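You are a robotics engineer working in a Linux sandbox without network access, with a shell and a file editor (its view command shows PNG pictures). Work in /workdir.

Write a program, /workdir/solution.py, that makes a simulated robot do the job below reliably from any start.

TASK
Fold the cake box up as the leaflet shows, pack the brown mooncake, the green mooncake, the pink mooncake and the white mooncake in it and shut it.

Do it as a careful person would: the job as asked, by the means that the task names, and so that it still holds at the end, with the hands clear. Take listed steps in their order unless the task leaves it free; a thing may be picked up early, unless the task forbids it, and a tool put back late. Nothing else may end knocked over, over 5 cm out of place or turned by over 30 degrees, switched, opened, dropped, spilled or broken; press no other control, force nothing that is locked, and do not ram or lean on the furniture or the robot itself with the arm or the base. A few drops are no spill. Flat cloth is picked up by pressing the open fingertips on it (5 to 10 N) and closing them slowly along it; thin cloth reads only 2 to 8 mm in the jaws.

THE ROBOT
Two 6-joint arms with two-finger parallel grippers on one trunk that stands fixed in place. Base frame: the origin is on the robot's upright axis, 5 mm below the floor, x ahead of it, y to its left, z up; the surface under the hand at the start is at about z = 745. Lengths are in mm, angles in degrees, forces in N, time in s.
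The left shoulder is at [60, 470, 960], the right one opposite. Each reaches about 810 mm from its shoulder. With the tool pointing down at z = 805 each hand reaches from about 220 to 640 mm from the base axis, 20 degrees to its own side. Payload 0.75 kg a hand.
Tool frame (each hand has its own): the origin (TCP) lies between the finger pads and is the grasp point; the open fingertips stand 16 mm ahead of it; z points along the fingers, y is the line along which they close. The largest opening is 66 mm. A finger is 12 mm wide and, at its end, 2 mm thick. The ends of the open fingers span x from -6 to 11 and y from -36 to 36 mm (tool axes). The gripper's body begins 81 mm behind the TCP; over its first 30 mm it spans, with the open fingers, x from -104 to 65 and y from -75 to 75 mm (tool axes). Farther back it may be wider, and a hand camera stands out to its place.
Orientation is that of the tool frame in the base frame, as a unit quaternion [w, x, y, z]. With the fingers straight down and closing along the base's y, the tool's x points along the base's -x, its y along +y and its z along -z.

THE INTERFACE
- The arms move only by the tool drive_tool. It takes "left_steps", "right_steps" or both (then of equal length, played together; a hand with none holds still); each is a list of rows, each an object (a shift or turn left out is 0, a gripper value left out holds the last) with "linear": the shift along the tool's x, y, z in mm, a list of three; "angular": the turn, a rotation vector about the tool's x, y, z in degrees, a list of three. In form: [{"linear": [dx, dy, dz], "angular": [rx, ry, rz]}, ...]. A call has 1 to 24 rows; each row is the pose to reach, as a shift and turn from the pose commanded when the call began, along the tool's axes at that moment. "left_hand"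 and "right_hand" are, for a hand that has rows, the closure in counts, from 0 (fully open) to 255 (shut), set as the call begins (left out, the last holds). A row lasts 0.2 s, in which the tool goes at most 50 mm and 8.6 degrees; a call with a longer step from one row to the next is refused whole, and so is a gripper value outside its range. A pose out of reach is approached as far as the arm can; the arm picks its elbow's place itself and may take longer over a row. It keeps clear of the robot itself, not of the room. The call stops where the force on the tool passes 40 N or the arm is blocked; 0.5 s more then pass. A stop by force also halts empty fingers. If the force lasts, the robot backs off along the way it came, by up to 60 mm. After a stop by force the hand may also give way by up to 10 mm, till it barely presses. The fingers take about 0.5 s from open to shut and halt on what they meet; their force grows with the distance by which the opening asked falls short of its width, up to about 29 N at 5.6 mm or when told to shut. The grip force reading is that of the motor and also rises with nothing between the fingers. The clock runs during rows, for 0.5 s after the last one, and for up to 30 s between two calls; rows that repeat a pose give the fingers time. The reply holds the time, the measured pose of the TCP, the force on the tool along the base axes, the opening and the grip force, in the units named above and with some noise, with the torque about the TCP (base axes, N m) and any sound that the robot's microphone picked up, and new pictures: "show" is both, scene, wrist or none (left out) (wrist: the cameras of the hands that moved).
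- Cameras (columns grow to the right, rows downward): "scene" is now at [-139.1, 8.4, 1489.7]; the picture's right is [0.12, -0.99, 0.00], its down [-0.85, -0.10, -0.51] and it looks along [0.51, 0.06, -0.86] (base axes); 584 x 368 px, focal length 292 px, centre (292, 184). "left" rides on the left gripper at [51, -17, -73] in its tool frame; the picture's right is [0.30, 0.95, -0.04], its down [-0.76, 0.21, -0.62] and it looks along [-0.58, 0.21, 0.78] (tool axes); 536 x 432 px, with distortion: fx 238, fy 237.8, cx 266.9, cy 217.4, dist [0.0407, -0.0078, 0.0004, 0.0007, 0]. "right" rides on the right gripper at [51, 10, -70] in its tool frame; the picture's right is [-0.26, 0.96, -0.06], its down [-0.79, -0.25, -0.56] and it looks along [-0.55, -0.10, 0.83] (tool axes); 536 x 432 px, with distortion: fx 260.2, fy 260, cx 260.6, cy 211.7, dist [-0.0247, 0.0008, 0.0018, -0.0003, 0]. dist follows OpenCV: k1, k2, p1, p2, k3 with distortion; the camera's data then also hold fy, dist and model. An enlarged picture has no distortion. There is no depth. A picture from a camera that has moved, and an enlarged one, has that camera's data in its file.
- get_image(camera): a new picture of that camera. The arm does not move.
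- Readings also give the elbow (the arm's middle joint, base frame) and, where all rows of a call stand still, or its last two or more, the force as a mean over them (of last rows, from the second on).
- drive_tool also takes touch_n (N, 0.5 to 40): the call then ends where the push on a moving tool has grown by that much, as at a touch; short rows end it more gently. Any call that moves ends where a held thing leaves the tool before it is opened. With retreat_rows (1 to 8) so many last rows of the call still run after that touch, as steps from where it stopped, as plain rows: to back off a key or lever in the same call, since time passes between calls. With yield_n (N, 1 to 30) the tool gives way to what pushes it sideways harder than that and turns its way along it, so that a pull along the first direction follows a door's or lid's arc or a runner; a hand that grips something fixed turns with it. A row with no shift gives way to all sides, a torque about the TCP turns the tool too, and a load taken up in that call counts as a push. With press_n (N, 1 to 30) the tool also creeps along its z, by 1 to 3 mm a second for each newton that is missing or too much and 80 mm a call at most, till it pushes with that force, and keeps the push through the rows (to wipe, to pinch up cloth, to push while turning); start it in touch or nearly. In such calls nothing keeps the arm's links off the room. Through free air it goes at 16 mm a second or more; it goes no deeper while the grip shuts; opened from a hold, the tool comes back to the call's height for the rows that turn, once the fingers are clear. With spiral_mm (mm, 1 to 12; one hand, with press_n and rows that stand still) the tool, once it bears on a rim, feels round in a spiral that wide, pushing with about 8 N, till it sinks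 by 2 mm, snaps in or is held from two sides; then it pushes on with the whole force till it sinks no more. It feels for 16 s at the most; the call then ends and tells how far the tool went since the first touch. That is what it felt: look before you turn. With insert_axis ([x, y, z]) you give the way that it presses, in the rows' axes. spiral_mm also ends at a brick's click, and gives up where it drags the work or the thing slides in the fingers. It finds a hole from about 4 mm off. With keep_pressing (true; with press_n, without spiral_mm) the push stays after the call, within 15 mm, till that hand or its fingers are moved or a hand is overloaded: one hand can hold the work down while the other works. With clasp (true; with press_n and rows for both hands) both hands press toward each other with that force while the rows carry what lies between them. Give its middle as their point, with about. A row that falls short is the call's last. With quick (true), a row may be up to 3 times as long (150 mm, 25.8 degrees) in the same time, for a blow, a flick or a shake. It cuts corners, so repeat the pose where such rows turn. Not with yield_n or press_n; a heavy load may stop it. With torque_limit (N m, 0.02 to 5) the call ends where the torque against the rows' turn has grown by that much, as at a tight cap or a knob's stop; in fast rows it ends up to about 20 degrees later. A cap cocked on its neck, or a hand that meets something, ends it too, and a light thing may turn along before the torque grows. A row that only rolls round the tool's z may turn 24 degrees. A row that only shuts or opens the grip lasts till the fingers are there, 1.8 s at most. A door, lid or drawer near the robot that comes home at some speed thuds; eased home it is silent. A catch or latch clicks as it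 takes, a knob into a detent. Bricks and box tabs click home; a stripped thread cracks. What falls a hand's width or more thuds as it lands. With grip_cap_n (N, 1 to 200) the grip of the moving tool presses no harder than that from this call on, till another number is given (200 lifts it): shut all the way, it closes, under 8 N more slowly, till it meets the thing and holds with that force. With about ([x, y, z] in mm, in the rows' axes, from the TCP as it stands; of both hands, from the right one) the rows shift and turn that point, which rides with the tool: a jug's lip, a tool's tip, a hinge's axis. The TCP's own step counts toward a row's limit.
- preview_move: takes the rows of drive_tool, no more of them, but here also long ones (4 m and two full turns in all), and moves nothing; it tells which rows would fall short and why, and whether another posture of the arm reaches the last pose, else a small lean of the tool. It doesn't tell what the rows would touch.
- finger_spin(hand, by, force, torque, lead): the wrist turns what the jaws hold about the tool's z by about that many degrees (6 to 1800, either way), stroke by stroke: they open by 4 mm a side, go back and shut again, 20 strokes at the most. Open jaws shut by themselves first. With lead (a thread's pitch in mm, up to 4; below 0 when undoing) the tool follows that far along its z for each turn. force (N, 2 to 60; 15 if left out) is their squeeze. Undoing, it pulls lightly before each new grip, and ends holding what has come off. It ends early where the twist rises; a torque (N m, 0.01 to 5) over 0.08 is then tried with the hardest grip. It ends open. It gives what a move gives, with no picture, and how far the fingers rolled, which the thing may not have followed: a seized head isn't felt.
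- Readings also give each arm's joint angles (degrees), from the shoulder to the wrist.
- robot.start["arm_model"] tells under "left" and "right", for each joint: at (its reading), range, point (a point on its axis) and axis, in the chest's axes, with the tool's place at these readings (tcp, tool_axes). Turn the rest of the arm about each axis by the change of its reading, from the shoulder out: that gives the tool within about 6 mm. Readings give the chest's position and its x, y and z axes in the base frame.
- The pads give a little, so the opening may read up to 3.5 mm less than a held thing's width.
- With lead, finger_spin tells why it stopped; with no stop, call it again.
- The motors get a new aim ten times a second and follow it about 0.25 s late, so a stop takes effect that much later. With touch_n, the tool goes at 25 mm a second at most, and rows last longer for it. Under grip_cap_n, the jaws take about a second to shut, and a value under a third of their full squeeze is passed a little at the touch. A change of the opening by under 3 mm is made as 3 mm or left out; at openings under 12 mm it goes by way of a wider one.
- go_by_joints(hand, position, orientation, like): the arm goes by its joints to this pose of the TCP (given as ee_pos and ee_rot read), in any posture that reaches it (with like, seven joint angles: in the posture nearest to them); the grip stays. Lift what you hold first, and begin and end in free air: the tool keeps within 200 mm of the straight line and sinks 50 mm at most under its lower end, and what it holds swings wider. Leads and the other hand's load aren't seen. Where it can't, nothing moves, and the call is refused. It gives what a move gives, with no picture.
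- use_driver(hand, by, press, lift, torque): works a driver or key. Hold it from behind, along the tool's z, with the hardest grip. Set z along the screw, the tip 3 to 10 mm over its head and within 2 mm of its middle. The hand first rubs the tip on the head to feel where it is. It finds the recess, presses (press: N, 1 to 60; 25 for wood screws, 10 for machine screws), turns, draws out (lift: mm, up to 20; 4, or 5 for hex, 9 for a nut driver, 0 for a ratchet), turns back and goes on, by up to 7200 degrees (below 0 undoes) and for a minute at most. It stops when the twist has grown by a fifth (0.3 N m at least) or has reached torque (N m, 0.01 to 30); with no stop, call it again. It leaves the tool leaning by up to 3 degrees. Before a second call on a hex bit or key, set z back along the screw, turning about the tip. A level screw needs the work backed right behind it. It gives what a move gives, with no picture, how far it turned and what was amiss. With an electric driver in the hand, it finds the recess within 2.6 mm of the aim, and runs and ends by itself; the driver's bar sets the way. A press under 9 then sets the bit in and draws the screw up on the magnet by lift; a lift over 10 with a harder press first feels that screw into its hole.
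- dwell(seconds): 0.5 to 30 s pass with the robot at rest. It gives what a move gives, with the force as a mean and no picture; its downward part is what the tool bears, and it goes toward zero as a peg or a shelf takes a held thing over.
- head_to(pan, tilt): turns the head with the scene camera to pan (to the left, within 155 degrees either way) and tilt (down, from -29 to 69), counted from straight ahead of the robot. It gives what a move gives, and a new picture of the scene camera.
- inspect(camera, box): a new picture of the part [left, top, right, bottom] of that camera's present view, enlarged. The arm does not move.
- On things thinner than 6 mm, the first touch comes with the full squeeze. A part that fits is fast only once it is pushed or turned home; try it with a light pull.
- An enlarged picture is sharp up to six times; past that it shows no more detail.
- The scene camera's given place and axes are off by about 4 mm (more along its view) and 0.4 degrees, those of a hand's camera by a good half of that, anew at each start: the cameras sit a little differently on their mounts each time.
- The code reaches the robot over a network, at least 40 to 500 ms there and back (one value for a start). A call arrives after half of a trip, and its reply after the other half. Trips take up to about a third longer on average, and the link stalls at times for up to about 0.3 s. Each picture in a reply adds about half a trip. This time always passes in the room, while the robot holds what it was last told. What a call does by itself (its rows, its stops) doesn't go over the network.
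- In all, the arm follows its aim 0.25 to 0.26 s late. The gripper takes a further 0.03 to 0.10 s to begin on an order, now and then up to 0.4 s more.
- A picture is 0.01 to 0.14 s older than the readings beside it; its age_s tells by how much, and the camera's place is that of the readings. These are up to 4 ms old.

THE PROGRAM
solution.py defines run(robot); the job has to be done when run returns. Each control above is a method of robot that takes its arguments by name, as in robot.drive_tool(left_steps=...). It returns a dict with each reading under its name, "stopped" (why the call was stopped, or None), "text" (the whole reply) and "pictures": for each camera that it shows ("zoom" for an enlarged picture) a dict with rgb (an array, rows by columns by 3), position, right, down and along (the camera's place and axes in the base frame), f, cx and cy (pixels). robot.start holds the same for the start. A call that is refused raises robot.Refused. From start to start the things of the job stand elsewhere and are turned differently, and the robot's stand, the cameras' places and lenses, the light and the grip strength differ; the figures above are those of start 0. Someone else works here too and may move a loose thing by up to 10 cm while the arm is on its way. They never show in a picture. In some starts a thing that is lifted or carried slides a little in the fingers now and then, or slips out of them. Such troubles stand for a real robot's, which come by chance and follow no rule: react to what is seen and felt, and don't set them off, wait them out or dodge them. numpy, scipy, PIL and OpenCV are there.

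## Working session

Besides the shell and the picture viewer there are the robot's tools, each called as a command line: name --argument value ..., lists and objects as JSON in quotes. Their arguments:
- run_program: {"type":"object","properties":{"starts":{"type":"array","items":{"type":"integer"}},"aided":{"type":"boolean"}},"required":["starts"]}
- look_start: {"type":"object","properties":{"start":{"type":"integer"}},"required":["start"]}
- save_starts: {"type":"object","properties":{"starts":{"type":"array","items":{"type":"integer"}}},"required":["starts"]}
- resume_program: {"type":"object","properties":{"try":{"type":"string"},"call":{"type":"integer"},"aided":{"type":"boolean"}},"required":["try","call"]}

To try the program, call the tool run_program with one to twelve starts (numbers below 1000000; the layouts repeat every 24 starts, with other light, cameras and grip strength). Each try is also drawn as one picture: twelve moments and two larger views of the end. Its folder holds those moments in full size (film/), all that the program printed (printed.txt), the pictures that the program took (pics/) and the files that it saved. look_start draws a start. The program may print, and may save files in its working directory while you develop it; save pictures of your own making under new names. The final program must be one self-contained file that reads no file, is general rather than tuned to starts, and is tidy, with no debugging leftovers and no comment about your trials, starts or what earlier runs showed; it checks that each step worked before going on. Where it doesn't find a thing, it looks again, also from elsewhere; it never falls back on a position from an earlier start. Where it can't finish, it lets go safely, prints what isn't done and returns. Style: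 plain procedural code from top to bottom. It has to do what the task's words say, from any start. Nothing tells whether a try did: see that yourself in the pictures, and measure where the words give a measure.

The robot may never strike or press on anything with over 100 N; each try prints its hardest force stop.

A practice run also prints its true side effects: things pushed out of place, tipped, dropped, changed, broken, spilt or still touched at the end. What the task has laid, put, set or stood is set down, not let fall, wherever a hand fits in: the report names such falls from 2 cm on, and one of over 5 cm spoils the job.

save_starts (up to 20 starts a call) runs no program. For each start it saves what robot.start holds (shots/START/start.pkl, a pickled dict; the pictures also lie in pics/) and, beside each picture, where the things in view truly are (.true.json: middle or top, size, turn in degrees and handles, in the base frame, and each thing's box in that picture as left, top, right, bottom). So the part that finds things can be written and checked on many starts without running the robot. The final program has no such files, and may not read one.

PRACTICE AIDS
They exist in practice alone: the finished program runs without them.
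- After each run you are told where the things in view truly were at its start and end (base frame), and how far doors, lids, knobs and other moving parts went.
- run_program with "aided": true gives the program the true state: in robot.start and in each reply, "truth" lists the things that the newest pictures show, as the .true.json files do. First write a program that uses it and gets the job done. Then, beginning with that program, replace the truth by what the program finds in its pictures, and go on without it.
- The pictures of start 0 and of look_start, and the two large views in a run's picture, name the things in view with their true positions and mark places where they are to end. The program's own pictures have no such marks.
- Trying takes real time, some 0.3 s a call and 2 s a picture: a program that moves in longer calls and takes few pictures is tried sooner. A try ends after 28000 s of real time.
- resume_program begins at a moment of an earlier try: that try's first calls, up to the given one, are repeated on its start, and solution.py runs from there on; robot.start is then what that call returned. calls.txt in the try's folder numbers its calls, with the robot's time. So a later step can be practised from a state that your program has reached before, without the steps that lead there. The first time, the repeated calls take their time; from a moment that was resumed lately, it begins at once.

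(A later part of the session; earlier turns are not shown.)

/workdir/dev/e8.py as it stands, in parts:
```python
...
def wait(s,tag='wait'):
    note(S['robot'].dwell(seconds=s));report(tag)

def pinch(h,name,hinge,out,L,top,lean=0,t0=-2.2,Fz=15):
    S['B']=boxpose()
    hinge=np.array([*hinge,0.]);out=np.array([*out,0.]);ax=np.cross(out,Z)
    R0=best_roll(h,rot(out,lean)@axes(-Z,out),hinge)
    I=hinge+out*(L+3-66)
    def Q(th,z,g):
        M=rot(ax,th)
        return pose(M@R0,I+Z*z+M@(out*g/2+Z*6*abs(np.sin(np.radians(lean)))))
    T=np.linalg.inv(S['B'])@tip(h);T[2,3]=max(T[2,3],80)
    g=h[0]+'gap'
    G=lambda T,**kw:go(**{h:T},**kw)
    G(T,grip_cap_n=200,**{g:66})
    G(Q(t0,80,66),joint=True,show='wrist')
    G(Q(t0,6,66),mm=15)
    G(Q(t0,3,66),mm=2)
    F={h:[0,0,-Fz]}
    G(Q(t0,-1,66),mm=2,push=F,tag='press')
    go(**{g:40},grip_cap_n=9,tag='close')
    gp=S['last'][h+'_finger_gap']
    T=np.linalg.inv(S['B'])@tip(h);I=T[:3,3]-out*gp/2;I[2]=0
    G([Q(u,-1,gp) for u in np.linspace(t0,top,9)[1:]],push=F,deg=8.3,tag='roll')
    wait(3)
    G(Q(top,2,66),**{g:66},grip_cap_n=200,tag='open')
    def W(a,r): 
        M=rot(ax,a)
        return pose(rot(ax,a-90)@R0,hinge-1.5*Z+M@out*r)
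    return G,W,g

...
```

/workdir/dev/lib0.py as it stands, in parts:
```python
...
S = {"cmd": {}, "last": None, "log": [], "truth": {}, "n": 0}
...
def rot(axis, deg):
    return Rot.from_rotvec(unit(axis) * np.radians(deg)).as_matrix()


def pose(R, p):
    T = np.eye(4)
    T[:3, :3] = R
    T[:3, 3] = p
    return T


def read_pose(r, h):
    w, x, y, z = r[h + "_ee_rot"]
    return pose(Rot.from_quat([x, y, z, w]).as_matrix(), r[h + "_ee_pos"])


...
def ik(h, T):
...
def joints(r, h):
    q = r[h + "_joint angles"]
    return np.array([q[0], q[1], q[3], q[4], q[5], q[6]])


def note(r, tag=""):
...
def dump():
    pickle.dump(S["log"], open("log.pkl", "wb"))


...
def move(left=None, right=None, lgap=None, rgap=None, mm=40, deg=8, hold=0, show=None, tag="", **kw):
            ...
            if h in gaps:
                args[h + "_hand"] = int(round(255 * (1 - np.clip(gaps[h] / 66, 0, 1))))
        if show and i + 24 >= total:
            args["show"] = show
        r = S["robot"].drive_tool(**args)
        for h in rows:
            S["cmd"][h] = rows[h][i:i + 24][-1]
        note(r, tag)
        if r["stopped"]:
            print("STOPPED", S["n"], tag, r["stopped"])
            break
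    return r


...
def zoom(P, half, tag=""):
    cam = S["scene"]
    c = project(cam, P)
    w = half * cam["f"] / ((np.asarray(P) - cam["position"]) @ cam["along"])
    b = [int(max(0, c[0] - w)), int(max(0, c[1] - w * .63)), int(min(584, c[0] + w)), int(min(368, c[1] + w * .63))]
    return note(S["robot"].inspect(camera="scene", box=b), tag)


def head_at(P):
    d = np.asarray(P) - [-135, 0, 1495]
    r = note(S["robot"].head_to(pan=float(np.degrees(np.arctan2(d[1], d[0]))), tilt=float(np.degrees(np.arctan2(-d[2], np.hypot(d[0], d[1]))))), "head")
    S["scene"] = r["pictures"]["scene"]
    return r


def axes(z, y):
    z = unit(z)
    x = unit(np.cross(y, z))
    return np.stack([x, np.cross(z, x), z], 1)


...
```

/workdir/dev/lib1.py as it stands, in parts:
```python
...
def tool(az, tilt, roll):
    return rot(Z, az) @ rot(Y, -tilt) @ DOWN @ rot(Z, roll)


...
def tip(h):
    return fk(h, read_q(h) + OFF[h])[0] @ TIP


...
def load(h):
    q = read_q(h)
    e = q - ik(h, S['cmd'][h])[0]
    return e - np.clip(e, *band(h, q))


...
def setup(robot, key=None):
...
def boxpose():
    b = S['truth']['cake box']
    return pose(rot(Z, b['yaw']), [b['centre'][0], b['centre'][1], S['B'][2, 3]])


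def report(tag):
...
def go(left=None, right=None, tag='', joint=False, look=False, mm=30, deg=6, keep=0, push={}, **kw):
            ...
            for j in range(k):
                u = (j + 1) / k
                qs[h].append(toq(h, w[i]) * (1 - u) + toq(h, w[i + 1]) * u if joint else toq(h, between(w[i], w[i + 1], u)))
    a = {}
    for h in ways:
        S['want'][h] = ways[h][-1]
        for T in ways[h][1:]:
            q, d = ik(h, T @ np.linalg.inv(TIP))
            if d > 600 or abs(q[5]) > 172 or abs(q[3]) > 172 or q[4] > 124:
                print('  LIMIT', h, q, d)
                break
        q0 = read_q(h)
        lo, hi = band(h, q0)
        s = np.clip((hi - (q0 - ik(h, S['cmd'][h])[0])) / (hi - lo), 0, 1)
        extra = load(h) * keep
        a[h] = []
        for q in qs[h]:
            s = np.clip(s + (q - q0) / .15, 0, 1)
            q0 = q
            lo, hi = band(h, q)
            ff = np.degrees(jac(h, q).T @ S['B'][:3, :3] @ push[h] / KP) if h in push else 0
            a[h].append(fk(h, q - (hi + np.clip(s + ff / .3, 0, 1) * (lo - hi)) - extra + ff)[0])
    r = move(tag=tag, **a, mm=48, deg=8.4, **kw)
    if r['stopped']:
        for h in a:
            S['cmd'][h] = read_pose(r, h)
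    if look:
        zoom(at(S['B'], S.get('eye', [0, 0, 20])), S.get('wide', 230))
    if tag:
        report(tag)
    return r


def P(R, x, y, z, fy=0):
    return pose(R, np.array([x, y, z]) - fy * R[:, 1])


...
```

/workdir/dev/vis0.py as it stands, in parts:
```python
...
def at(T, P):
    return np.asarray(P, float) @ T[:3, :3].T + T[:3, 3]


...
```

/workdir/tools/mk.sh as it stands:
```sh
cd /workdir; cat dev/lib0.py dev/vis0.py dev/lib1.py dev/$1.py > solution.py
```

```bash
cd /workdir && head -16 runs/018_start13/printed.txt; head -12 runs/017_start13/printed.txt
```

```text
  8 press     | box 0,0,-2 y20 t0 | l -108.2,19.1,-1.9 e -0.3,-0.9,0.4 g66/0 F -0.2,0.1,15.7
  9 close     | box -0,-1,-2 y20 t0 | l -107.3,19.6,-1.8 e 0.7,-0.4,0.5 g62/9 F -0.1,0.4,16.6
 10 roll     LS52 | box -0,-1,-2 y20 t0 | l -99.7,20.0,19.1 e -1.4,0.4,-1.6 g52/6 F -0.0,-1.1,11.6
 11 wait     LS23 | box 2,-1,-2 y20 t0 | l -98.7,19.1,13.8 e -0.5,-0.6,-7.0 g38/0 F 0.3,-2.5,9.4
 12 open     LS23 | box 11,-1,4 y20 t2 | l -98.2,18.9,26.5 e 1.6,-0.7,1.1 g66/0 F -0.1,0.4,-0.1
 14 align    LS25 BW2 LID1 LW2 | box -26,-2,111 y21 t66 | l -95.2,16.4,25.9 e -2.3,-3.6,3.3 g66/0 F -0.2,0.3,-1.8
 15 in       LS24 BW-1 LID1 LW1 | box 29,2,-2 y22 t0 | l -90.6,20.9,8.3 e -0.7,0.9,-2.8 g66/0 F -0.2,0.6,0.5
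 17 grip     LS25 LW1 | box 30,2,-2 y22 t0 | l -90.4,20.9,8.7 e -0.6,0.9,-2.4 g18/23 F -0.3,0.9,1.6
 18 fold90   LS49 LW1 | box 32,-5,-2 y21 t0 | l -81.8,14.1,22.8 e 4.7,-5.9,11.3 g12/23 F 0.0,0.6,4.9
 19 open     LS24 LW1 | box 36,-6,-2 y21 t0 | l -92.0,17.4,12.4 e -2.1,-2.6,1.3 g30/0 F -0.3,0.7,-1.3
 20 wait     LS24 LW1 | box 36,-6,-2 y21 t0 | l -90.9,17.6,11.8 e -1.0,-2.4,0.8 g30/0 F -0.3,1.0,1.7
 21 grip     LS23 LW1 | box 36,-6,-2 y21 t0 | l -90.8,17.7,12.1 e -0.9,-2.3,1.0 g12/23 F -0.4,1.3,4.6
 22 fold90   LS35 LW1 | box 37,-9,-2 y21 t0 | l -86.5,15.1,20.3 e 0.0,-4.9,8.8 g12/23 F -0.3,0.0,4.2
 23 hold3    LS35 LW1 | box 37,-9,-2 y21 t0 | l -86.4,14.8,20.3 e 0.1,-5.2,8.8 g12/23 F -0.5,0.9,4.2
 24 open     LS23 LW1 | box 37,-9,-2 y21 t0 | l -93.6,19.1,8.7 e -3.8,-0.9,-2.3 g30/0 F 0.1,-0.6,-2.4
 25 wait     LS23 LW1 | box 37,-9,-2 y21 t0 | l -92.9,21.4,8.7 e -3.0,1.4,-2.4 g30/0 F -0.0,0.0,-0.3
-- left side -2.2 [4, -1, -2, -4, 8, -1, -2, 12, -1] 58 12 2
press   t11.0 ang 0.0 tilt -2.4 in -12.0,-0.4 out 53.9,-3.2 g 65.9/0.0 Fz 16.5
close   t16.6 ang 0.0 tilt -2.5 in -11.0,-0.5 out 51.4,-3.1 g 62.4/9.3 Fz 17.0
r4      t17.9 ang 7.4 tilt 3.4 in -10.7,-0.2 out 51.4,-3.2 g 62.0/8.8 Fz 16.0
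r-1     t19.5 ang 7.4 tilt 3.5 in -10.7,-0.3 out 51.4,-3.1 g 62.0/8.7 Fz 15.6
r-2     t22.1 ang 7.4 tilt 3.5 in -10.7,-0.3 out 51.4,-3.1 g 62.0/8.1 Fz 16.5
r-4     t26.6 ang 7.4 tilt 3.5 in -10.8,-0.3 out 51.3,-3.1 g 62.0/9.4 Fz 16.2
r8      t27.6 ang 12.1 tilt 7.3 in -11.1,-0.4 out 51.2,-3.3 g 62.0/8.4 Fz 17.7
r-1     t29.2 ang 12.2 tilt 7.4 in -11.0,-0.4 out 51.2,-3.3 g 62.0/7.9 Fz 17.3
r-2     t31.7 ang 12.2 tilt 7.4 in -10.8,-0.4 out 51.0,-3.3 g 61.6/7.9 Fz 15.7
r12     t32.7 ang 16.7 tilt 11.1 in -11.0,-0.1 out 51.1,-3.0 g 61.6/7.7 Fz 17.3
r-1     t34.3 ang 17.0 tilt 11.4 in -10.8,-0.1 out 51.0,-3.0 g 61.2/6.7 Fz 17.9
```

```bash
cd /workdir && python3 - <<'EOF'
s=open('dev/e8.py').read()
s=s.replace("    wait(3)\n","")
s=s[:s.index("    G(Q(top,2,66)")]+'''    go(**{g:66},grip_cap_n=200,tag='open')
    G([Q(top,10,66),Q(0,50,66)],tag='up')

def ang(n): return S['truth'][n]['now']

def run(robot):
    setup(robot)
    head_at([400,100,800])
    pinch("left",'left side',(-86.5,20),(-1,0),51.5,35)
    S['B']=boxpose()
    Rr=tool(35,50,0)
    go(right=P(Rr,10,-62,80),rgap=0,joint=True)
    go(right=P(Rr,10,-62,6),mm=15)
    go(right=P(Rr,10,-62,2),mm=3,push={'right':[0,0,-10]},tag='hold',look=True)
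    R0=tool(-90,0,0)
    def W(a,r,t,off=3): 
        M=rot(Y,a)
        return pose(rot(Y,t)@R0,np.array([-86.5,62,-1.5])+M@[-r,0,-off])
    go(left=P(rot(Y,-40)@R0,-150,62,60),lgap=0)
    go(left=P(rot(Y,-40)@R0,-150,62,1),mm=10,tag='low')
    go(left=P(rot(Y,-40)@R0,-128,62,1),mm=10,tag='in',look=True)
    def F(x,z,t,tag): go(left=P(rot(Y,t)@R0,x,62,z),mm=8,tag=tag,keep=.0)
    F(-118,15,-35,'a');F(-105,28,-25,'b');F(-92,36,-10,'c');F(-125,20,-25,'back')
    F(-92,36,-10,'c');wait(8);F(-125,20,-25,'back');wait(5)
    F(-92,36,-10,'c');F(-70,42,0,'d');F(-92,36,-10,'c');F(-120,20,-25,'back')
    F(-92,36,-10,'c');F(-70,42,0,'d');F(-52,30,0,'e');F(-70,45,0,'d');F(-92,36,-10,'c');F(-120,20,-25,'back')
    F(-92,36,-10,'c');F(-70,42,0,'d');F(-52,30,0,'e');F(-46,12,0,'f');zoom(at(S['B'],[0,0,0]),200);F(-60,70,0,'d')
    wait(30)
    dump()
'''
open('dev/e8.py','w').write(s)
EOF
sh tools/mk.sh e8
```

```text
(no output)
```

run_program --starts '[13]' --aided true

```text
start 13: the program ran to its end; ended at 135 s after 46 calls; force stops 3, the hardest at 49 N; side effects: none; picture: runs/019_start13/film.png
truly, at the start (base frame, mm): cake box middle [433.0, 76.0, 742.0], turned 20.0 degrees; brown mooncake middle [263.0, -230.0, 755.0], turned 6.0 degrees; cake box inside top [433.0, 77.0, 744.0], turned 20.0 degrees; green mooncake middle [437.0, -328.0, 755.0], turned -60.0 degrees; pink mooncake middle [557.0, -183.0, 755.0], turned 54.0 degrees; white mooncake middle [360.0, -149.0, 755.0], turned 117.0 degrees; cake box left side middle [328.0, 37.0, 742.0], turned to -0.0 degrees (shut 90.0, open 0.0); cake box left back ear middle [293.0, 133.0, 742.0], turned to 0.0 degrees (shut 90.0, open 0.0); cake box left front ear middle [363.0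, -59.0, 742.0], turned to -0.0 degrees (shut 90.0, open 0.0); cake box back wall middle [398.0, 172.0, 742.0], turned to -0.0 degrees (shut 90.0, open 0.0); cake box left lid wing middle [269.0, 231.0, 742.0], turned to 0.0 degrees (shut 90.0, open 0.0); cake box front wall middle [468.0, -21.0, 742.0], turned to -0.0 degrees (shut 90.0, open 0.0); cake box wall top middle [478.0, -48.0, 742.0], turned to -0.0 degrees (shut 90.0, open 0.0); cake box lid middle [365.0, 263.0, 742.0], turned to 0.0 degrees (shut 90.0, open 0.0); cake box inner wall middle [488.0, -74.0, 742.0], turned to -0.0 degrees (shut 90.0, open 0.0); cake box right side middle [539.0, 114.0, 742.0], turned to -0.0 degrees (shut 90.0, open 0.0)
truly, at the end (base frame, mm): cake box middle [375.0, 85.0, 742.0], turned -2.0 degrees; brown mooncake middle [263.0, -230.0, 755.0], turned 6.0 degrees; cake box inside top [375.0, 87.0, 744.0], turned -2.0 degrees; green mooncake middle [437.0, -328.0, 755.0], turned -60.0 degrees; pink mooncake middle [557.0, -183.0, 755.0], turned 54.0 degrees; white mooncake middle [360.0, -149.0, 755.0], turned 117.0 degrees; cake box back wall middle [378.0, 188.0, 742.0], turned to -0.0 degrees (shut 90.0, open 0.0); cake box right front ear middle [484.0, -20.0, 742.0], turned to 0.0 degrees (shut 90.0, open 0.0); cake box right side middle [487.0, 82.0, 742.0], turned to 0.0 degrees (shut 90.0, open 0.0); cake box left back ear middle [266.0, 190.0, 748.0], turned to 0.4 degrees (shut 90.0, open 0.0); cake box right back ear middle [490.0, 184.0, 742.0], turned to 0.0 degrees (shut 90.0, open 0.0); cake box left side middle [263.0, 89.0, 748.0], turned to 12.2 degrees (shut 90.0, open 0.0); cake box lid middle [381.0, 284.0, 742.0], turned to 0.0 degrees (shut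 90.0, open 0.0); cake box front wall middle [372.0, -17.0, 742.0], turned to -0.0 degrees (shut 90.0, open 0.0); cake box wall top middle [371.0, -46.0, 742.0], turned to 0.0 degrees (shut 90.0, open 0.0); cake box inner wall middle [370.0, -74.0, 742.0], turned to -0.0 degrees (shut 90.0, open 0.0)
truly, parts that move: cake box left side turns from 90 (shut) to 0 (open) degrees: -0 at the start, -0 to 43.9 on the way, 12.2 at the end; cake box left back ear turns from 90 (shut) to 0 (open) degrees: 0 at the start, 0 to 0.4 on the way, 0.4 at the end; cake box left front ear turns from 90 (shut) to 0 (open) degrees: -0 at the start, -0 to -0 on the way, -0 at the end; cake box back wall turns from 90 (shut) to 0 (open) degrees: -0 at the start, -0 to 0.4 on the way, -0 at the end; cake box left lid wing turns from 90 (shut) to 0 (open) degrees: 0 at the start, 0 to 0.8 on the way, 0.8 at the end; cake box front wall turns from 90 (shut) to 0 (open) degrees: -0 at the start, -0 to -0 on the way, -0 at the end; cake box wall top turns from 90 (shut) to 0 (open) degrees: -0 at the start, -0 to -0 on the way, 0 at the end; cake box lid turns from 90 (shut) to 0 (open) degrees: 0 at the start, 0 to 0 on the way, 0 at the end
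33,-2 y-1 t0 | l -115.8,107.4,5.7 e 2.2,45.4,-9.3 g0/0 F -4.9,58.7,-192.8
 23 b        LS12 LW1 | box -55,33,-2 y-1 t0 | l -95.3,105.7,19.8 e 9.7,43.7,-8.2 g0/0 F -2.7,42.6,-99.1
 24 c        LS12 LW1? | box -55,33,-2 y-1 t0 | l -78.2,99.8,27.2 e 13.8,37.8,-8.8 g0/0 F 5.2,18.5,125.8
 25 back     LS12 LW1 | box -55,33,-2 y-1 t0 | l -121.5,106.3,12.3 e 3.5,44.3,-7.7 g0/0 F -1.4,41.9,-101.6
 26 c        LS12 LW1? | box -55,33,-2 y-1 t0 | l -77.0,97.5,30.9 e 15.0,35.5,-5.1 g0/0 F 3.8,19.3,126.4
 27 wait     LS12 LW1? | box -55,33,-2 y-1 t0 | l -76.7,96.8,31.3 e 15.3,34.8,-4.7 g0/0 F 3.7,19.4,126.3
 28 back     LS12 LW1 | box -55,33,-2 y-1 t0 | l -121.1,104.9,11.1 e 3.9,42.9,-8.9 g0/0 F -1.6,42.4,-99.6
 29 wait     LS12 LW1 | box -55,33,-2 y-1 t0 | l -120.3,105.1,11.3 e 4.7,43.1,-8.7 g0/0 F -1.6,42.8,-100.6
 30 c        LS12 LW1? | box -55,33,-2 y-1 t0 | l -77.1,99.6,26.9 e 14.9,37.6,-9.1 g0/0 F 4.2,18.4,121.7
 31 d        LS12 LW1 | box -55,33,-2 y-1 t0 | l -58.5,108.0,22.6 e 11.5,46.0,-19.4 g0/0 F 11.8,5.3,154.0
 32 c        LS12 LW1? | box -55,33,-2 y-1 t0 | l -80.7,98.5,26.1 e 11.3,36.5,-9.9 g0/0 F 6.0,15.5,140.9
 33 back     LS12 LW1 | box -55,33,-2 y-1 t0 | l -116.5,106.1,11.2 e 3.5,44.1,-8.8 g0/0 F -2.2,42.8,-99.3
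 34 c        LS12 LW1? | box -55,33,-2 y-1 t0 | l -74.8,98.6,30.8 e 17.2,36.6,-5.2 g0/0 F 4.1,19.7,126.1
 35 d        LS12 LW1 | box -55,33,-2 y-1 t0 | l -57.7,105.7,22.8 e 12.3,43.7,-19.2 g0/0 F 11.8,5.3,156.6
 36 e        LS12 LW1 | box -55,33,-2 y-1 t0 | l -43.4,104.8,8.5 e 8.6,42.8,-21.5 g0/0 F 9.3,7.5,146.9
 37 d        LS12 LW1? | box -55,33,-2 y-1 t0 | l -56.0,101.6,27.9 e 14.0,39.6,-17.1 g0/0 F 10.8,6.9,156.5
 38 c        LS12 LW1? | box -55,33,-2 y-1 t0 | l -80.5,99.2,25.2 e 11.5,37.2,-10.8 g0/0 F 6.1,15.3,139.1
 39 back     LS12 LW1 | box -55,33,-2 y-1 t0 | l -116.8,106.5,10.0 e 3.2,44.5,-10.0 g0/0 F -2.3,43.0,-99.1
 40 c        LS12 LW1 | box -55,33,-2 y-1 t0 | l -76.4,100.1,27.7 e 15.6,38.1,-8.3 g0/0 F 4.5,18.3,124.7
 41 d        LS12 LW1 | box -55,33,-2 y-1 t0 | l -57.7,107.8,23.6 e 12.3,45.8,-18.4 g0/0 F 11.8,5.8,154.8
 42 e        LS12 LW1 | box -55,33,-2 y-1 t0 | l -43.3,105.2,8.5 e 8.7,43.2,-21.5 g0/0 F 9.5,7.3,146.6
 43 f        LS12 LW1 | box -50,5,-2 y-1 t0 | l -37.8,108.4,0.3 e 8.2,46.4,-11.7 g0/0 F 9.2,8.6,151.8
 45 d        LS12 LW1? | box -54,29,-2 y-2 t0 | l -39.9,101.6,47.2 e 20.1,39.6,-22.8 g0/0 F 11.1,8.4,151.7
 46 wait     LS12 LW1? | box -54,29,-2 y-2 t0 | l -39.7,101.4,47.6 e 20.3,39.4,-22.4 g0/0 F 11.0,8.6,150.9
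```

```bash
cd /workdir && head -14 runs/019_start13/printed.txt; python3 - <<'EOF'
import pickle
L=pickle.load(open('/workdir/runs/019_start13/log.pkl','rb'))
for e in L[13:22]: print(e['n'],e['tag'],e['r']['text'].split('\nt:')[0][:300].replace('\n',' ') if not e['r']['text'].startswith('t:') else '',e['r'].get('left_joint angles'),e['r'].get('right_joint angles'))
EOF
```

```text
  8 press     | box 0,0,-2 y20 t0 | l -107.9,21.1,-1.8 e 0.1,1.1,0.4 g66/0 F -0.1,0.5,15.5
  9 close     | box -1,-1,-2 y20 t0 | l -107.3,21.2,-1.8 e 0.7,1.2,0.4 g62/9 F -0.2,1.0,16.6
 10 roll     LS44 | box -0,-1,-2 y20 t0 | l -100.7,22.1,16.1 e 1.1,0.8,-0.7 g57/7 F -0.0,-0.7,7.6
 11 open     LS17 | box 2,-2,-2 y20 t0 | l -105.1,21.1,19.1 e -3.4,-0.1,2.3 g65/0 F -0.7,0.1,13.2
 12 up       LS17 | box 3,-1,-2 y20 t0 | l -112.4,20.2,50.6 e -3.1,-1.0,0.6 g66/0 F -0.1,-0.0,0.8
STOPPED 14  stopped in row 6 (right hand): the force on the tool passed its limit at 40 N (the readings are from after the stop) (hand on the other arm); the commanded pose is now the measured one
STOPPED 16 hold stopped in row 12 (right hand): the force on the tool passed its limit at 40 N (the readings are from after the stop) (hand on the other arm); the commanded pose is now the measured one
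 17 hold     LS3 | box -3,3,-2 y17 t0 | r 35.1,-67.8,76.6 e 25.1,-5.8,74.6 g0/0 F -8.2,-4.3,4.8
STOPPED 19 low stopped in row 4 (left hand): the force on the tool passed its limit at 49 N (the readings are from after the stop); the commanded pose is now the measured one
 19 low      LS6 LW1 | box -47,19,1 y2 t2 | l -122.6,120.4,2.5 e 27.4,58.4,1.5 g0/0 F 0.1,-0.5,1.8
 21 in       LS12 LW1 | box -45,9,-2 y6 t0 | l -128.4,98.2,6.0 e -0.4,36.2,5.0 g0/0 F -3.5,58.2,-188.1
 22 a        LS12 LW1 | box -55,33,-2 y-1 t0 | l -115.8,107.4,5.7 e 2.2,45.4,-9.3 g0/0 F -4.9,58.7,-192.8
 23 b        LS12 LW1 | box -55,33,-2 y-1 t0 | l -95.3,105.7,19.8 e 9.7,43.7,-8.2 g0/0 F -2.7,42.6,-99.1
 24 c        LS12 LW1? | box -55,33,-2 y-1 t0 | l -78.2,99.8,27.2 e 13.8,37.8,-8.8 g0/0 F 5.2,18.5,125.8
13   [54.9, 38.7, 0.0, 85.0, 1.8, 60.2, -12.0] [46.4, 36.6, 0.0, 87.4, 67.2, 5.8, -61.9]
14   [54.0, 39.4, 0.0, 85.4, 1.8, 60.4, -11.4] [46.2, 39.3, 0.0, 86.4, 117.5, 6.7, -110.8]
15 hold  [54.1, 41.0, 0.0, 86.5, 1.8, 61.3, -11.5] [46.7, 41.8, 0.0, 87.1, 135.9, 6.2, -129.4]
16 hold  [53.8, 41.5, 0.0, 86.9, 1.8, 61.9, -11.5] [46.9, 43.4, 0.0, 86.4, 145.7, 6.6, -139.1]
17  4.23 times; it has an f, cx and cy of its own None None
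18   [67.6, 38.1, 0.0, 98.7, -24.1, 60.5, 17.8] [46.9, 43.4, 0.0, 86.4, 146.0, 6.6, -139.3]
19 low  [64.2, 37.6, 0.0, 98.0, -16.9, 60.2, 9.5] [46.9, 43.4, 0.0, 86.4, 145.6, 6.6, -139.3]
20 in  [68.4, 37.7, 0.0, 98.0, -24.9, 57.5, 18.1] [46.9, 43.4, 0.0, 86.4, 145.5, 6.6, -139.3]
21  4.23 times; it has an f, cx and cy of its own None None
```

View /workdir/runs/019_start13/film.png

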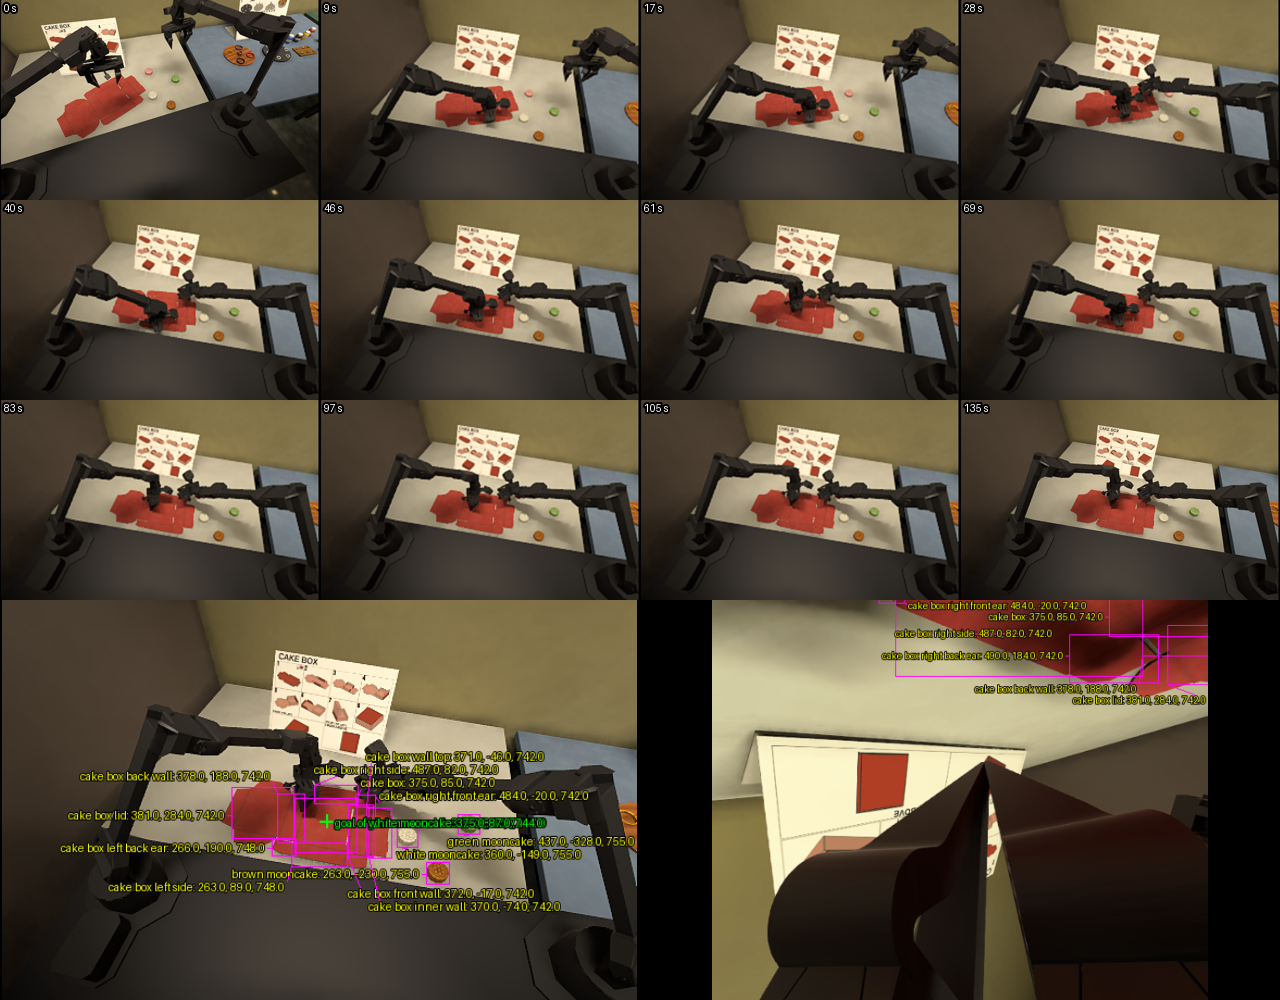

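```bash
cd /workdir && python3 - <<'EOF'
s=open('dev/e8.py').read()
s=s.replace("Rr=tool(35,50,0)","R0=tool(-90,0,0);go(left=P(rot(Y,-30)@R0,-150,62,70));Rr=tool(100,30,60)").replace("10,-62","25,-60").replace("(-86.5,20)","(-86.5,55)").replace("51.5,35)","51.5,28)")
open('dev/e8.py','w').write(s)
s=open('dev/lib1.py').read()
s=s.replace("""        for h in a:
            S['cmd'][h] = read_pose(r, h)""","""        dump()
        raise RuntimeError('stopped')""")
s=s.replace("or q[4] > 124:","or q[4] > 124 or q[4] < 15:")
open('dev/lib1.py','w').write(s)
EOF
sh tools/mk.sh e8
```

```text
(no output)
```

run_program --starts '[12]' --aided true

```text
start 12: the program ran to its end; ended at 123 s after 46 calls; force stops 0; side effects: cake box is still touched; picture: runs/020_start12/film.png
truly, at the start (base frame, mm): cake box middle [416.0, 22.0, 751.0], turned 14.0 degrees; brown mooncake middle [438.0, -201.0, 764.0], turned 20.0 degrees; cake box inside top [416.0, 24.0, 752.0], turned 14.0 degrees; green mooncake middle [343.0, -290.0, 764.0], turned -156.0 degrees; pink mooncake middle [315.0, -201.0, 764.0], turned 108.0 degrees; white mooncake middle [564.0, -297.0, 764.0], turned 137.0 degrees; cake box left side middle [308.0, -5.0, 751.0], turned to 0.0 degrees (shut 90.0, open 0.0); cake box left back ear middle [283.0, 94.0, 751.0], turned to 0.0 degrees (shut 90.0, open 0.0); cake box back wall middle [391.0, 121.0, 751.0], turned to -0.0 degrees (shut 90.0, open 0.0); cake box left front ear middle [333.0, -105.0, 751.0], turned to -0.0 degrees (shut 90.0, open 0.0); cake box front wall middle [441.0, -77.0, 751.0], turned to -0.0 degrees (shut 90.0, open 0.0); cake box wall top middle [449.0, -105.0, 751.0], turned to -0.0 degrees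 (shut 90.0, open 0.0); cake box right side middle [525.0, 50.0, 751.0], turned to -0.0 degrees (shut 90.0, open 0.0); cake box inner wall middle [455.0, -132.0, 751.0], turned to -0.0 degrees (shut 90.0, open 0.0); cake box left lid wing middle [268.0, 194.0, 751.0], turned to 0.0 degrees (shut 90.0, open 0.0); cake box right back ear middle [500.0, 148.0, 751.0], turned to 0.0 degrees (shut 90.0, open 0.0)
truly, at the end (base frame, mm): cake box middle [416.0, 22.0, 751.0], turned 14.0 degrees; brown mooncake middle [438.0, -201.0, 764.0], turned 20.0 degrees; cake box inside top [415.0, 24.0, 752.0], turned 14.0 degrees; green mooncake middle [343.0, -290.0, 764.0], turned -156.0 degrees; pink mooncake middle [315.0, -201.0, 764.0], turned 108.0 degrees; white mooncake middle [564.0, -297.0, 764.0], turned 137.0 degrees; cake box front wall middle [441.0, -77.0, 751.0], turned to 0.0 degrees (shut 90.0, open 0.0); cake box wall top middle [448.0, -105.0, 751.0], turned to -0.0 degrees (shut 90.0, open 0.0); cake box right front ear middle [549.0, -50.0, 751.0], turned to 0.0 degrees (shut 90.0, open 0.0); cake box inner wall middle [455.0, -133.0, 751.0], turned to -0.0 degrees (shut 90.0, open 0.0); cake box right side middle [524.0, 50.0, 751.0], turned to 0.0 degrees (shut 90.0, open 0.0); cake box back wall middle [391.0, 121.0, 751.0], turned to -0.0 degrees (shut 90.0, open 0.0); cake box left back ear middle [283.0, 93.0, 757.0], turned to 0.0 degrees (shut 90.0, open 0.0); cake box left side middle [308.0, -5.0, 757.0], turned to 12.6 degrees (shut 90.0, open 0.0); cake box left front ear middle [333.0, -105.0, 757.0], turned to -0.0 degrees (shut 90.0, open 0.0); cake box lid middle [367.0, 215.0, 751.0], turned to 0.0 degrees (shut 90.0, open 0.0)
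truly, parts that move: cake box left side turns from 90 (shut) to 0 (open) degrees: 0 at the start, 0 to 36.4 on the way, 12.6 at the end; cake box left back ear turns from 90 (shut) to 0 (open) degrees: 0 at the start, 0 to 0 on the way, 0 at the end; cake box back wall turns from 90 (shut) to 0 (open) degrees: -0 at the start, -0 to -0 on the way, -0 at the end; cake box left front ear turns from 90 (shut) to 0 (open) degrees: -0 at the start, -0 to -0 on the way, -0 at the end; cake box front wall turns from 90 (shut) to 0 (open) degrees: -0 at the start, -0 to -0 on the way, 0 at the end; cake box wall top turns from 90 (shut) to 0 (open) degrees: -0 at the start, -0 to -0 on the way, -0 at the end; cake box right side turns from 90 (shut) to 0 (open) degrees: -0 at the start, -0 to -0 on the way, 0 at the end; cake box inner wall turns from 90 (shut) to 0 (open) degrees: -0 at the start, -0 to -0 on the way, -0 at the end
,2.9,36.5 g0/15 F 2.3,16.0,-116.7
 21 in       LS13 | box 1,-0,-1 y14 t0 | l -135.5,65.3,36.9 e -7.5,3.3,35.9 g0/14 F 1.4,17.1,-130.7
 22 a        LS13 | box 1,-0,-1 y14 t0 | l -122.4,66.3,47.3 e -4.4,4.3,32.3 g0/15 F 2.7,11.7,-136.3
 23 b        LS13 | box 1,-0,-1 y14 t0 | l -105.2,65.4,56.7 e -0.2,3.4,28.7 g0/15 F 0.9,12.6,-97.9
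 24 c        LS13 | box 1,-0,-1 y14 t0 | l -90.8,69.1,58.9 e 1.2,7.1,22.9 g0/15 F -3.9,25.1,61.2
 25 back     LS13 | box 1,-0,-1 y14 t0 | l -130.3,73.1,40.9 e -5.3,11.1,20.9 g0/14 F 1.2,15.0,-106.6
 26 c        LS13 | box 1,-0,-1 y14 t0 | l -90.9,68.4,58.2 e 1.1,6.4,22.2 g0/14 F -3.9,25.0,63.5
 27 wait     LS13 | box 1,-0,-1 y14 t0 | l -91.0,68.0,57.6 e 1.0,6.0,21.6 g0/14 F -3.9,24.9,63.3
 28 back     LS13 | box 1,-0,-1 y14 t0 | l -129.8,74.0,40.6 e -4.8,12.0,20.6 g0/15 F 1.2,15.8,-107.2
 29 wait     LS13 | box 1,-0,-1 y14 t0 | l -129.1,74.3,40.4 e -4.1,12.3,20.4 g0/15 F 1.2,16.0,-107.0
 30 c        LS13 | box 1,-0,-1 y14 t0 | l -90.2,67.5,58.7 e 1.8,5.5,22.7 g0/14 F -4.1,25.8,66.0
 31 d        LS13 | box 1,-0,-1 y14 t0 | l -69.5,70.2,59.9 e 0.5,8.2,17.9 g0/14 F -1.7,17.6,133.3
 32 c        LS13 | box 1,-0,-1 y14 t0 | l -90.0,66.7,59.9 e 2.0,4.7,23.9 g0/14 F -2.8,25.1,74.4
 33 back     LS13 | box 1,-0,-1 y14 t0 | l -125.6,72.3,40.6 e -5.6,10.3,20.6 g0/14 F 1.0,15.4,-105.9
 34 c        LS13 | box 1,-0,-1 y14 t0 | l -91.4,68.3,58.2 e 0.6,6.3,22.2 g0/15 F -3.9,24.6,60.8
 35 d        LS13 | box 1,-0,-1 y14 t0 | l -67.8,68.4,59.3 e 2.2,6.4,17.3 g0/14 F -1.8,18.3,132.6
 36 e        LS13 | box 1,-0,-1 y14 t0 | l -52.8,69.8,43.8 e -0.8,7.8,13.8 g0/14 F -1.4,17.2,132.8
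 37 d        LS13 | box 1,-0,-1 y14 t0 | l -66.6,67.2,63.7 e 3.4,5.2,18.7 g0/15 F -0.9,19.0,133.9
 38 c        LS13 | box 1,-0,-1 y14 t0 | l -90.6,66.7,59.7 e 1.4,4.7,23.7 g0/14 F -2.9,25.2,75.9
 39 back     LS13 | box 1,-0,-1 y14 t0 | l -124.2,72.4,40.0 e -4.2,10.4,20.0 g0/15 F 0.9,16.6,-104.7
 40 c        LS13 | box 1,-0,-1 y14 t0 | l -90.4,68.5,57.1 e 1.6,6.5,21.1 g0/15 F -3.6,24.1,59.8
 41 d        LS13 | box 1,-0,-1 y14 t0 | l -65.8,66.8,60.8 e 4.2,4.8,18.8 g0/14 F -1.8,18.8,132.6
 42 e        LS13 | box 1,-0,-1 y14 t0 | l -52.9,69.4,45.2 e -0.9,7.4,15.2 g0/15 F -1.5,17.3,134.1
 43 f        LS13 | box 1,-0,-1 y14 t0 | l -52.3,71.1,20.9 e -6.3,9.1,8.9 g0/15 F -1.4,15.0,128.4
 45 d        LS13 | box 1,-0,-1 y14 t0 | l -48.3,67.2,83.5 e 11.7,5.2,13.5 g0/14 F -0.9,20.4,134.7
 46 wait     LS13 | box 1,-0,-1 y14 t0 | l -48.2,67.3,83.5 e 11.8,5.3,13.5 g0/14 F -0.9,20.5,134.2
```

```bash
cd /workdir && head -9 runs/020_start12/printed.txt; python3 - <<'EOF'
import pickle
exec(open('/workdir/dev/lib0.py').read())
for f in ('020_start12','019_start13'):
  L=pickle.load(open(f'/workdir/runs/{f}/log.pkl','rb'))
  for e in L[11:24]:
    if 'left_ee_pos' in e['r']: print(e['n'],e['tag'],[l for l in e['r']['text'].split('\n') if not l.startswith(('left_','right_','chest','head','t:'))],joints(e['r'],'left'),ik('left',e['cmd']['left']))
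EOF
```

```text
  8 press     | box 0,0,-1 y14 t0 | l -107.2,57.1,-1.3 e 0.8,2.1,0.9 g66/0 F -0.2,1.2,17.6
  9 close     | box -1,0,-1 y14 t0 | l -106.8,57.1,-1.2 e 1.2,2.1,1.0 g62/8 F -0.1,1.0,17.5
 10 roll     LS36 | box -1,0,-1 y14 t0 | l -102.1,57.1,14.5 e 1.1,-0.1,0.9 g59/8 F 0.4,-2.0,7.7
 11 open     LS13 | box -1,0,-1 y14 t0 | l -103.5,56.7,15.5 e -0.3,-0.5,1.8 g63/0 F 0.0,-0.5,14.2
 12 up       LS13 | box -1,0,-1 y14 t0 | l -110.7,55.6,50.5 e -2.0,-1.6,0.5 g66/0 F 0.0,-0.6,-1.0
 17 hold     LS13 | box 0,0,-1 y14 t0 | r 25.5,-59.6,3.6 e 0.5,0.4,1.6 g0/14 F 0.0,0.0,10.4
 19 low      LS13 | box 1,-0,-1 y14 t0 | l -156.0,64.9,37.5 e -6.0,2.9,36.5 g0/15 F 2.3,16.0,-116.7
 21 in       LS13 | box 1,-0,-1 y14 t0 | l -135.5,65.3,36.9 e -7.5,3.3,35.9 g0/14 F 1.4,17.1,-130.7
 22 a        LS13 | box 1,-0,-1 y14 t0 | l -122.4,66.3,47.3 e -4.4,4.3,32.3 g0/15 F 2.7,11.7,-136.3
11 open ["left joints allow a turn about the tool's z of: [130.0, -210.0]"] [ 50.   48.7  72.6  24.2  73.  -41.7] (array([ 49.6,  50.2,  72.9,  23.3,  71.7, -41.6]), np.float64(520.2696982942384))
12 up ["left joints allow a turn about the tool's z of: [150.0, -190.0]"] [ 61.4  35.9  84.3  -1.1  58.9 -19.6] (array([ 61.6,  34. ,  84.1,  -1.7,  59.1, -19. ]), np.float64(487.29647837560015))
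13  ["left joints allow a turn about the tool's z of: [190.0, -150.0]"] [ 79.6  33.3  91.2 -35.6  61.3  16.8] (array([ 79.7,  32.9,  91.1, -36.2,  61.4,  17.3]), np.float64(464.52537144556254))
14  ["right joints allow a turn about the tool's z of: [200.0, -140.0]"] [ 79.6  33.3  91.3 -35.8  61.3  16.9] (array([ 79.7,  32.9,  91.1, -36.2,  61.4,  17.3]), np.float64(464.52537144556254))
15  ["right joints allow a turn about the tool's z of: [200.0, -140.0]"] [ 79.6  33.3  91.3 -35.8  61.3  16.9] (array([ 79.7,  32.9,  91.1, -36.2,  61.4,  17.3]), np.float64(464.52537144556254))
16 hold ["right joints allow a turn about the tool's z of: [200.0, -140.0]"] [ 79.6  33.3  91.3 -35.8  61.3  16.9] (array([ 79.7,  32.9,  91.1, -36.2,  61.4,  17.3]), np.float64(464.52537144556254))
18  ["left hand out of reach, approached as far as the arm can: row 1 (row 1: the arm would meet the robot's body; short by 5.0 mm and 4.0 degrees)", "left joints allow a turn about the tool's z of: [190.0, -150.0]"] [ 80.1  33.8  91.3 -37.1  61.8  18.4] (array([ 83.5,  36.9,  90.2, -46.4,  64.7,  27.2]), np.float64(467.58839272811775))
19 low ["left hand out of reach, approached as far as the arm can: row 5 (row 5: the arm would meet the robot's body; short by 11.0 mm and 2.0 degrees)", "left joints allow a turn about the tool's z of: [190.0, -150.0]"] [ 78.9  36.1  92.3 -34.   57.1  17.2] (array([ 83.5,  44.3,  89.8, -49. ,  59.6,  32.9]), np.float64(468.9963849342761))
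20 in ["left joints allow a turn about the tool's z of: [0.0, -160.0]"] [ 76.   36.1  92.2 -33.4  56.   14.3] (array([ 80.8,  44.1,  90.4, -50.3,  58.2,  31.7]), np.float64(467.04275576272966))
22 a ["left joints allow a turn about the tool's z of: [180.0, -160.0]"] [ 72.2  34.   91.8 -27.4  55.4   6.1] (array([ 77.7,  40.6,  91.1, -45.2,  55.8,  24.8]), np.float64(464.5491438021948))
23 b ["left joints allow a turn about the tool's z of: [160.0, -180.0]"] [ 65.8  33.2  88.7 -14.9  56.7  -8.1] (array([ 71.5,  36.9,  90.6, -33.3,  52.6,  11. ]), np.float64(466.27072740381544))
11 open ["left joints allow a turn about the tool's z of: [130.0, -210.0]"] [ 43.5  52.7  68.   33.4  77.9 -38.8] (array([ 42.8,  54.3,  68.1,  32.3,  76.1, -38.9]), np.float64(532.6451550827145))
12 up ["left joints allow a turn about the tool's z of: [160.0, -180.0]"] [ 57.1  37.5  82.7   2.5  59.2 -13.4] (array([ 57.3,  35.5,  82.5,   1.8,  59.1, -12.6]), np.float64(492.3388837169157))
13  ["right joints allow a turn about the tool's z of: [250.0, -110.0]"] [ 54.9  38.7  85.    1.8  60.2 -12. ] (array([ 57.3,  35.5,  82.5,   1.8,  59.1, -12.6]), np.float64(492.3388837169157))
14  ["right joints allow a turn about the tool's z of: [290.0, -70.0]", 'stops so far: 1, the hardest at 40 N', 'stopped in row 6 (right hand): the force on the tool passed its limit at 40 N (the readings are from after the stop) (hand on the other arm); the commanded pose is now the measured one'] [ 54.   39.4  85.4   1.8  60.4 -11.4] (array([ 57.3,  35.5,  82.5,   1.8,  59.1, -12.6]), np.float64(492.3388837169157))
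15 hold ["right joints allow a turn about the tool's z of: [310.0, -50.0]", 'stops so far: 1, the hardest at 40 N'] [ 54.1  41.   86.5   1.8  61.3 -11.5] (array([ 57.3,  35.5,  82.5,   1.8,  59.1, -12.6]), np.float64(492.3388837169157))
16 hold ["right joints allow a turn about the tool's z of: [320.0, -40.0]", 'stops so far: 2, the hardest at 40 N', 'stopped in row 12 (right hand): the force on the tool passed its limit at 40 N (the readings are from after the stop) (hand on the other arm); the commanded pose is now the measured one'] [ 53.8  41.5  86.9   1.8  61.9 -11.5] (array([ 57.3,  35.5,  82.5,   1.8,  59.1, -12.6]), np.float64(492.3388837169157))
18  ["left hand out of reach, approached as far as the arm can: row 7 (row 7: the arm would meet the robot's body; short by 7.0 mm and 4.0 degrees)", "left joints allow a turn about the tool's z of: [0.0, -130.0]", 'stops so far: 2, the hardest at 40 N'] [ 67.6  38.1  98.7 -24.1  60.5  17.8] (array([ 78.9,  34.6,  97. , -43.1,  63.5,  35.3]), np.float64(443.91010291258044))
19 low ["left joints allow a turn about the tool's z of: [60.0, -160.0]", 'stops so far: 3, the hardest at 49 N', 'stopped in row 4 (left hand): the force on the tool passed its limit at 49 N (the readings are from after the stop); the commanded pose is now the measured one'] [ 64.2  37.6  98.  -16.9  60.2   9.5] (array([ 78.9,  42.6,  95.5, -45.9,  58.6,  41.2]), np.float64(449.44935050917405))
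20 in ["left hand out of reach, approached as far as the arm can: row 3 (row 3: the arm would meet the robot's body; short by 13.0 mm and 6.0 degrees)", "left joints allow a turn about the tool's z of: [0.0, -130.0]", 'stops so far: 3, the hardest at 49 N'] [ 68.4  37.7  98.  -24.9  57.5  18.1] (array([ 76. ,  42.2,  96.3, -47.5,  56.9,  40.2]), np.float64(446.5418208445107))
22 a ["left joints allow a turn about the tool's z of: [180.0, -160.0]", 'stops so far: 3, the hardest at 49 N'] [ 64.1  36.7  98.4 -19.2  57.   10. ] (array([ 72.8,  38.4,  98.2, -42.8,  53.9,  33.3]), np.float64(439.5435644583624))
23 b ["left joints allow a turn about the tool's z of: [170.0, -170.0]", 'stops so far: 3, the hardest at 49 N'] [56.9 34.8 96.4 -8.8 58.1 -2.7] (array([ 66.9,  32.7,  98.4, -31.3,  49.9,  19.1]), np.float64(438.8907810002392))
```

```bash
cd /workdir && python3 - <<'EOF'
s=open('dev/lib0.py').read()
s=s.replace('''        if r["stopped"]:''','''        if "out of reach" in r["text"]:
            r["stopped"] = [l for l in r["text"].split("\\n") if "out of reach" in l][0]
        if r["stopped"]:''')
open('dev/lib0.py','w').write(s)
EOF
cat > dev/e9.py <<'EOF'

def best_roll(h,R,p):
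    c=[R,R@rot(Z,180)]
    return min(c,key=lambda R:abs(ik(h,S['B']@pose(R,p))[0][5]))

def wait(s,tag='wait'):
    note(S['robot'].dwell(seconds=s));report(tag)

def ang(n): return S['truth'][n]['now']

def pinch(h,name,hinge,out,L,tops,lean=0,t0=-2.2,Fz=15):
    S['B']=boxpose()
    hinge=np.array([*hinge,0.]);out=np.array([*out,0.]);ax=np.cross(out,Z)
    R0=best_roll(h,rot(out,lean)@axes(-Z,out),hinge)
    I=hinge+out*(L+3-66)
    def Q(th,z,g):
        M=rot(ax,th)
        return pose(M@R0,I+Z*z+M@(out*g/2+Z*6*abs(np.sin(np.radians(lean)))))
    T=np.linalg.inv(S['B'])@tip(h);T[2,3]=max(T[2,3],80)
    g=h[0]+'gap'
    G=lambda T,**kw:go(**{h:T},**kw)
    gap=lambda:S['last'][h+'_finger_gap']
    G(T,grip_cap_n=200,**{g:66})
    G(Q(t0,80,66),joint=True,show='wrist')
    G(Q(t0,6,66),mm=15)
    G(Q(t0,3,66),mm=2)
    F={h:[0,0,-Fz]}
    G(Q(t0,-1,66),mm=2,push=F)
    go(**{g:40},grip_cap_n=9)
    T=np.linalg.inv(S['B'])@tip(h);I=T[:3,3]-out*gap()/2;I[2]=0
    G([Q(u,-1,gap()) for u in np.linspace(t0,35,7)[1:]],push=F,deg=8.3,tag='roll')
    go(**{g:66},grip_cap_n=200)
    top=35
    for nxt,t in tops:
        G([Q(top,6,66)],**{g:66},grip_cap_n=200)
        S['B']=boxpose()
        I=hinge-out*5
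        G([Q(u,5,66) for u in np.linspace(top,0,4)],tag='back')
        a=ang(name)
        I=hinge-out*3
        gp=min(66,max(0,L*np.cos(np.radians(a))+3))
        G(Q(0,2,gp),**{g:gp})
        G(Q(0,-1,gp),mm=2,push=F)
        while gp>0:
            gp=max(0,gp-9)
            G(Q(0,-1,gp+2),**{g:gp},grip_cap_n=14,push=F)
            if gap()>gp+5: break
        report('closed')
        G([Q(u,-1,gap()) for u in np.linspace(0,nxt,7)],push=F,deg=8.3,tag='roll')
        if t: wait(t)
        top=nxt
        gp=gap()
        G([Q(u,3,gp) for u in (top,max(0,top-15))],**{g:gp+15})
        top=max(0,top-15)
    G([Q(top,10,gp),Q(0,80,gp)],tag='up',**{g:66})

def run(robot):
    setup(robot)
    head_at([400,100,800])
    pinch("left",'left side',(-86.5,20),(-1,0),51.5,[(45,0),(45,0),(20,0),(20,10),(35,0),(50,0)])
    wait(30)
    dump()
EOF
sh tools/mk.sh e9
```

```text
(no output)
```

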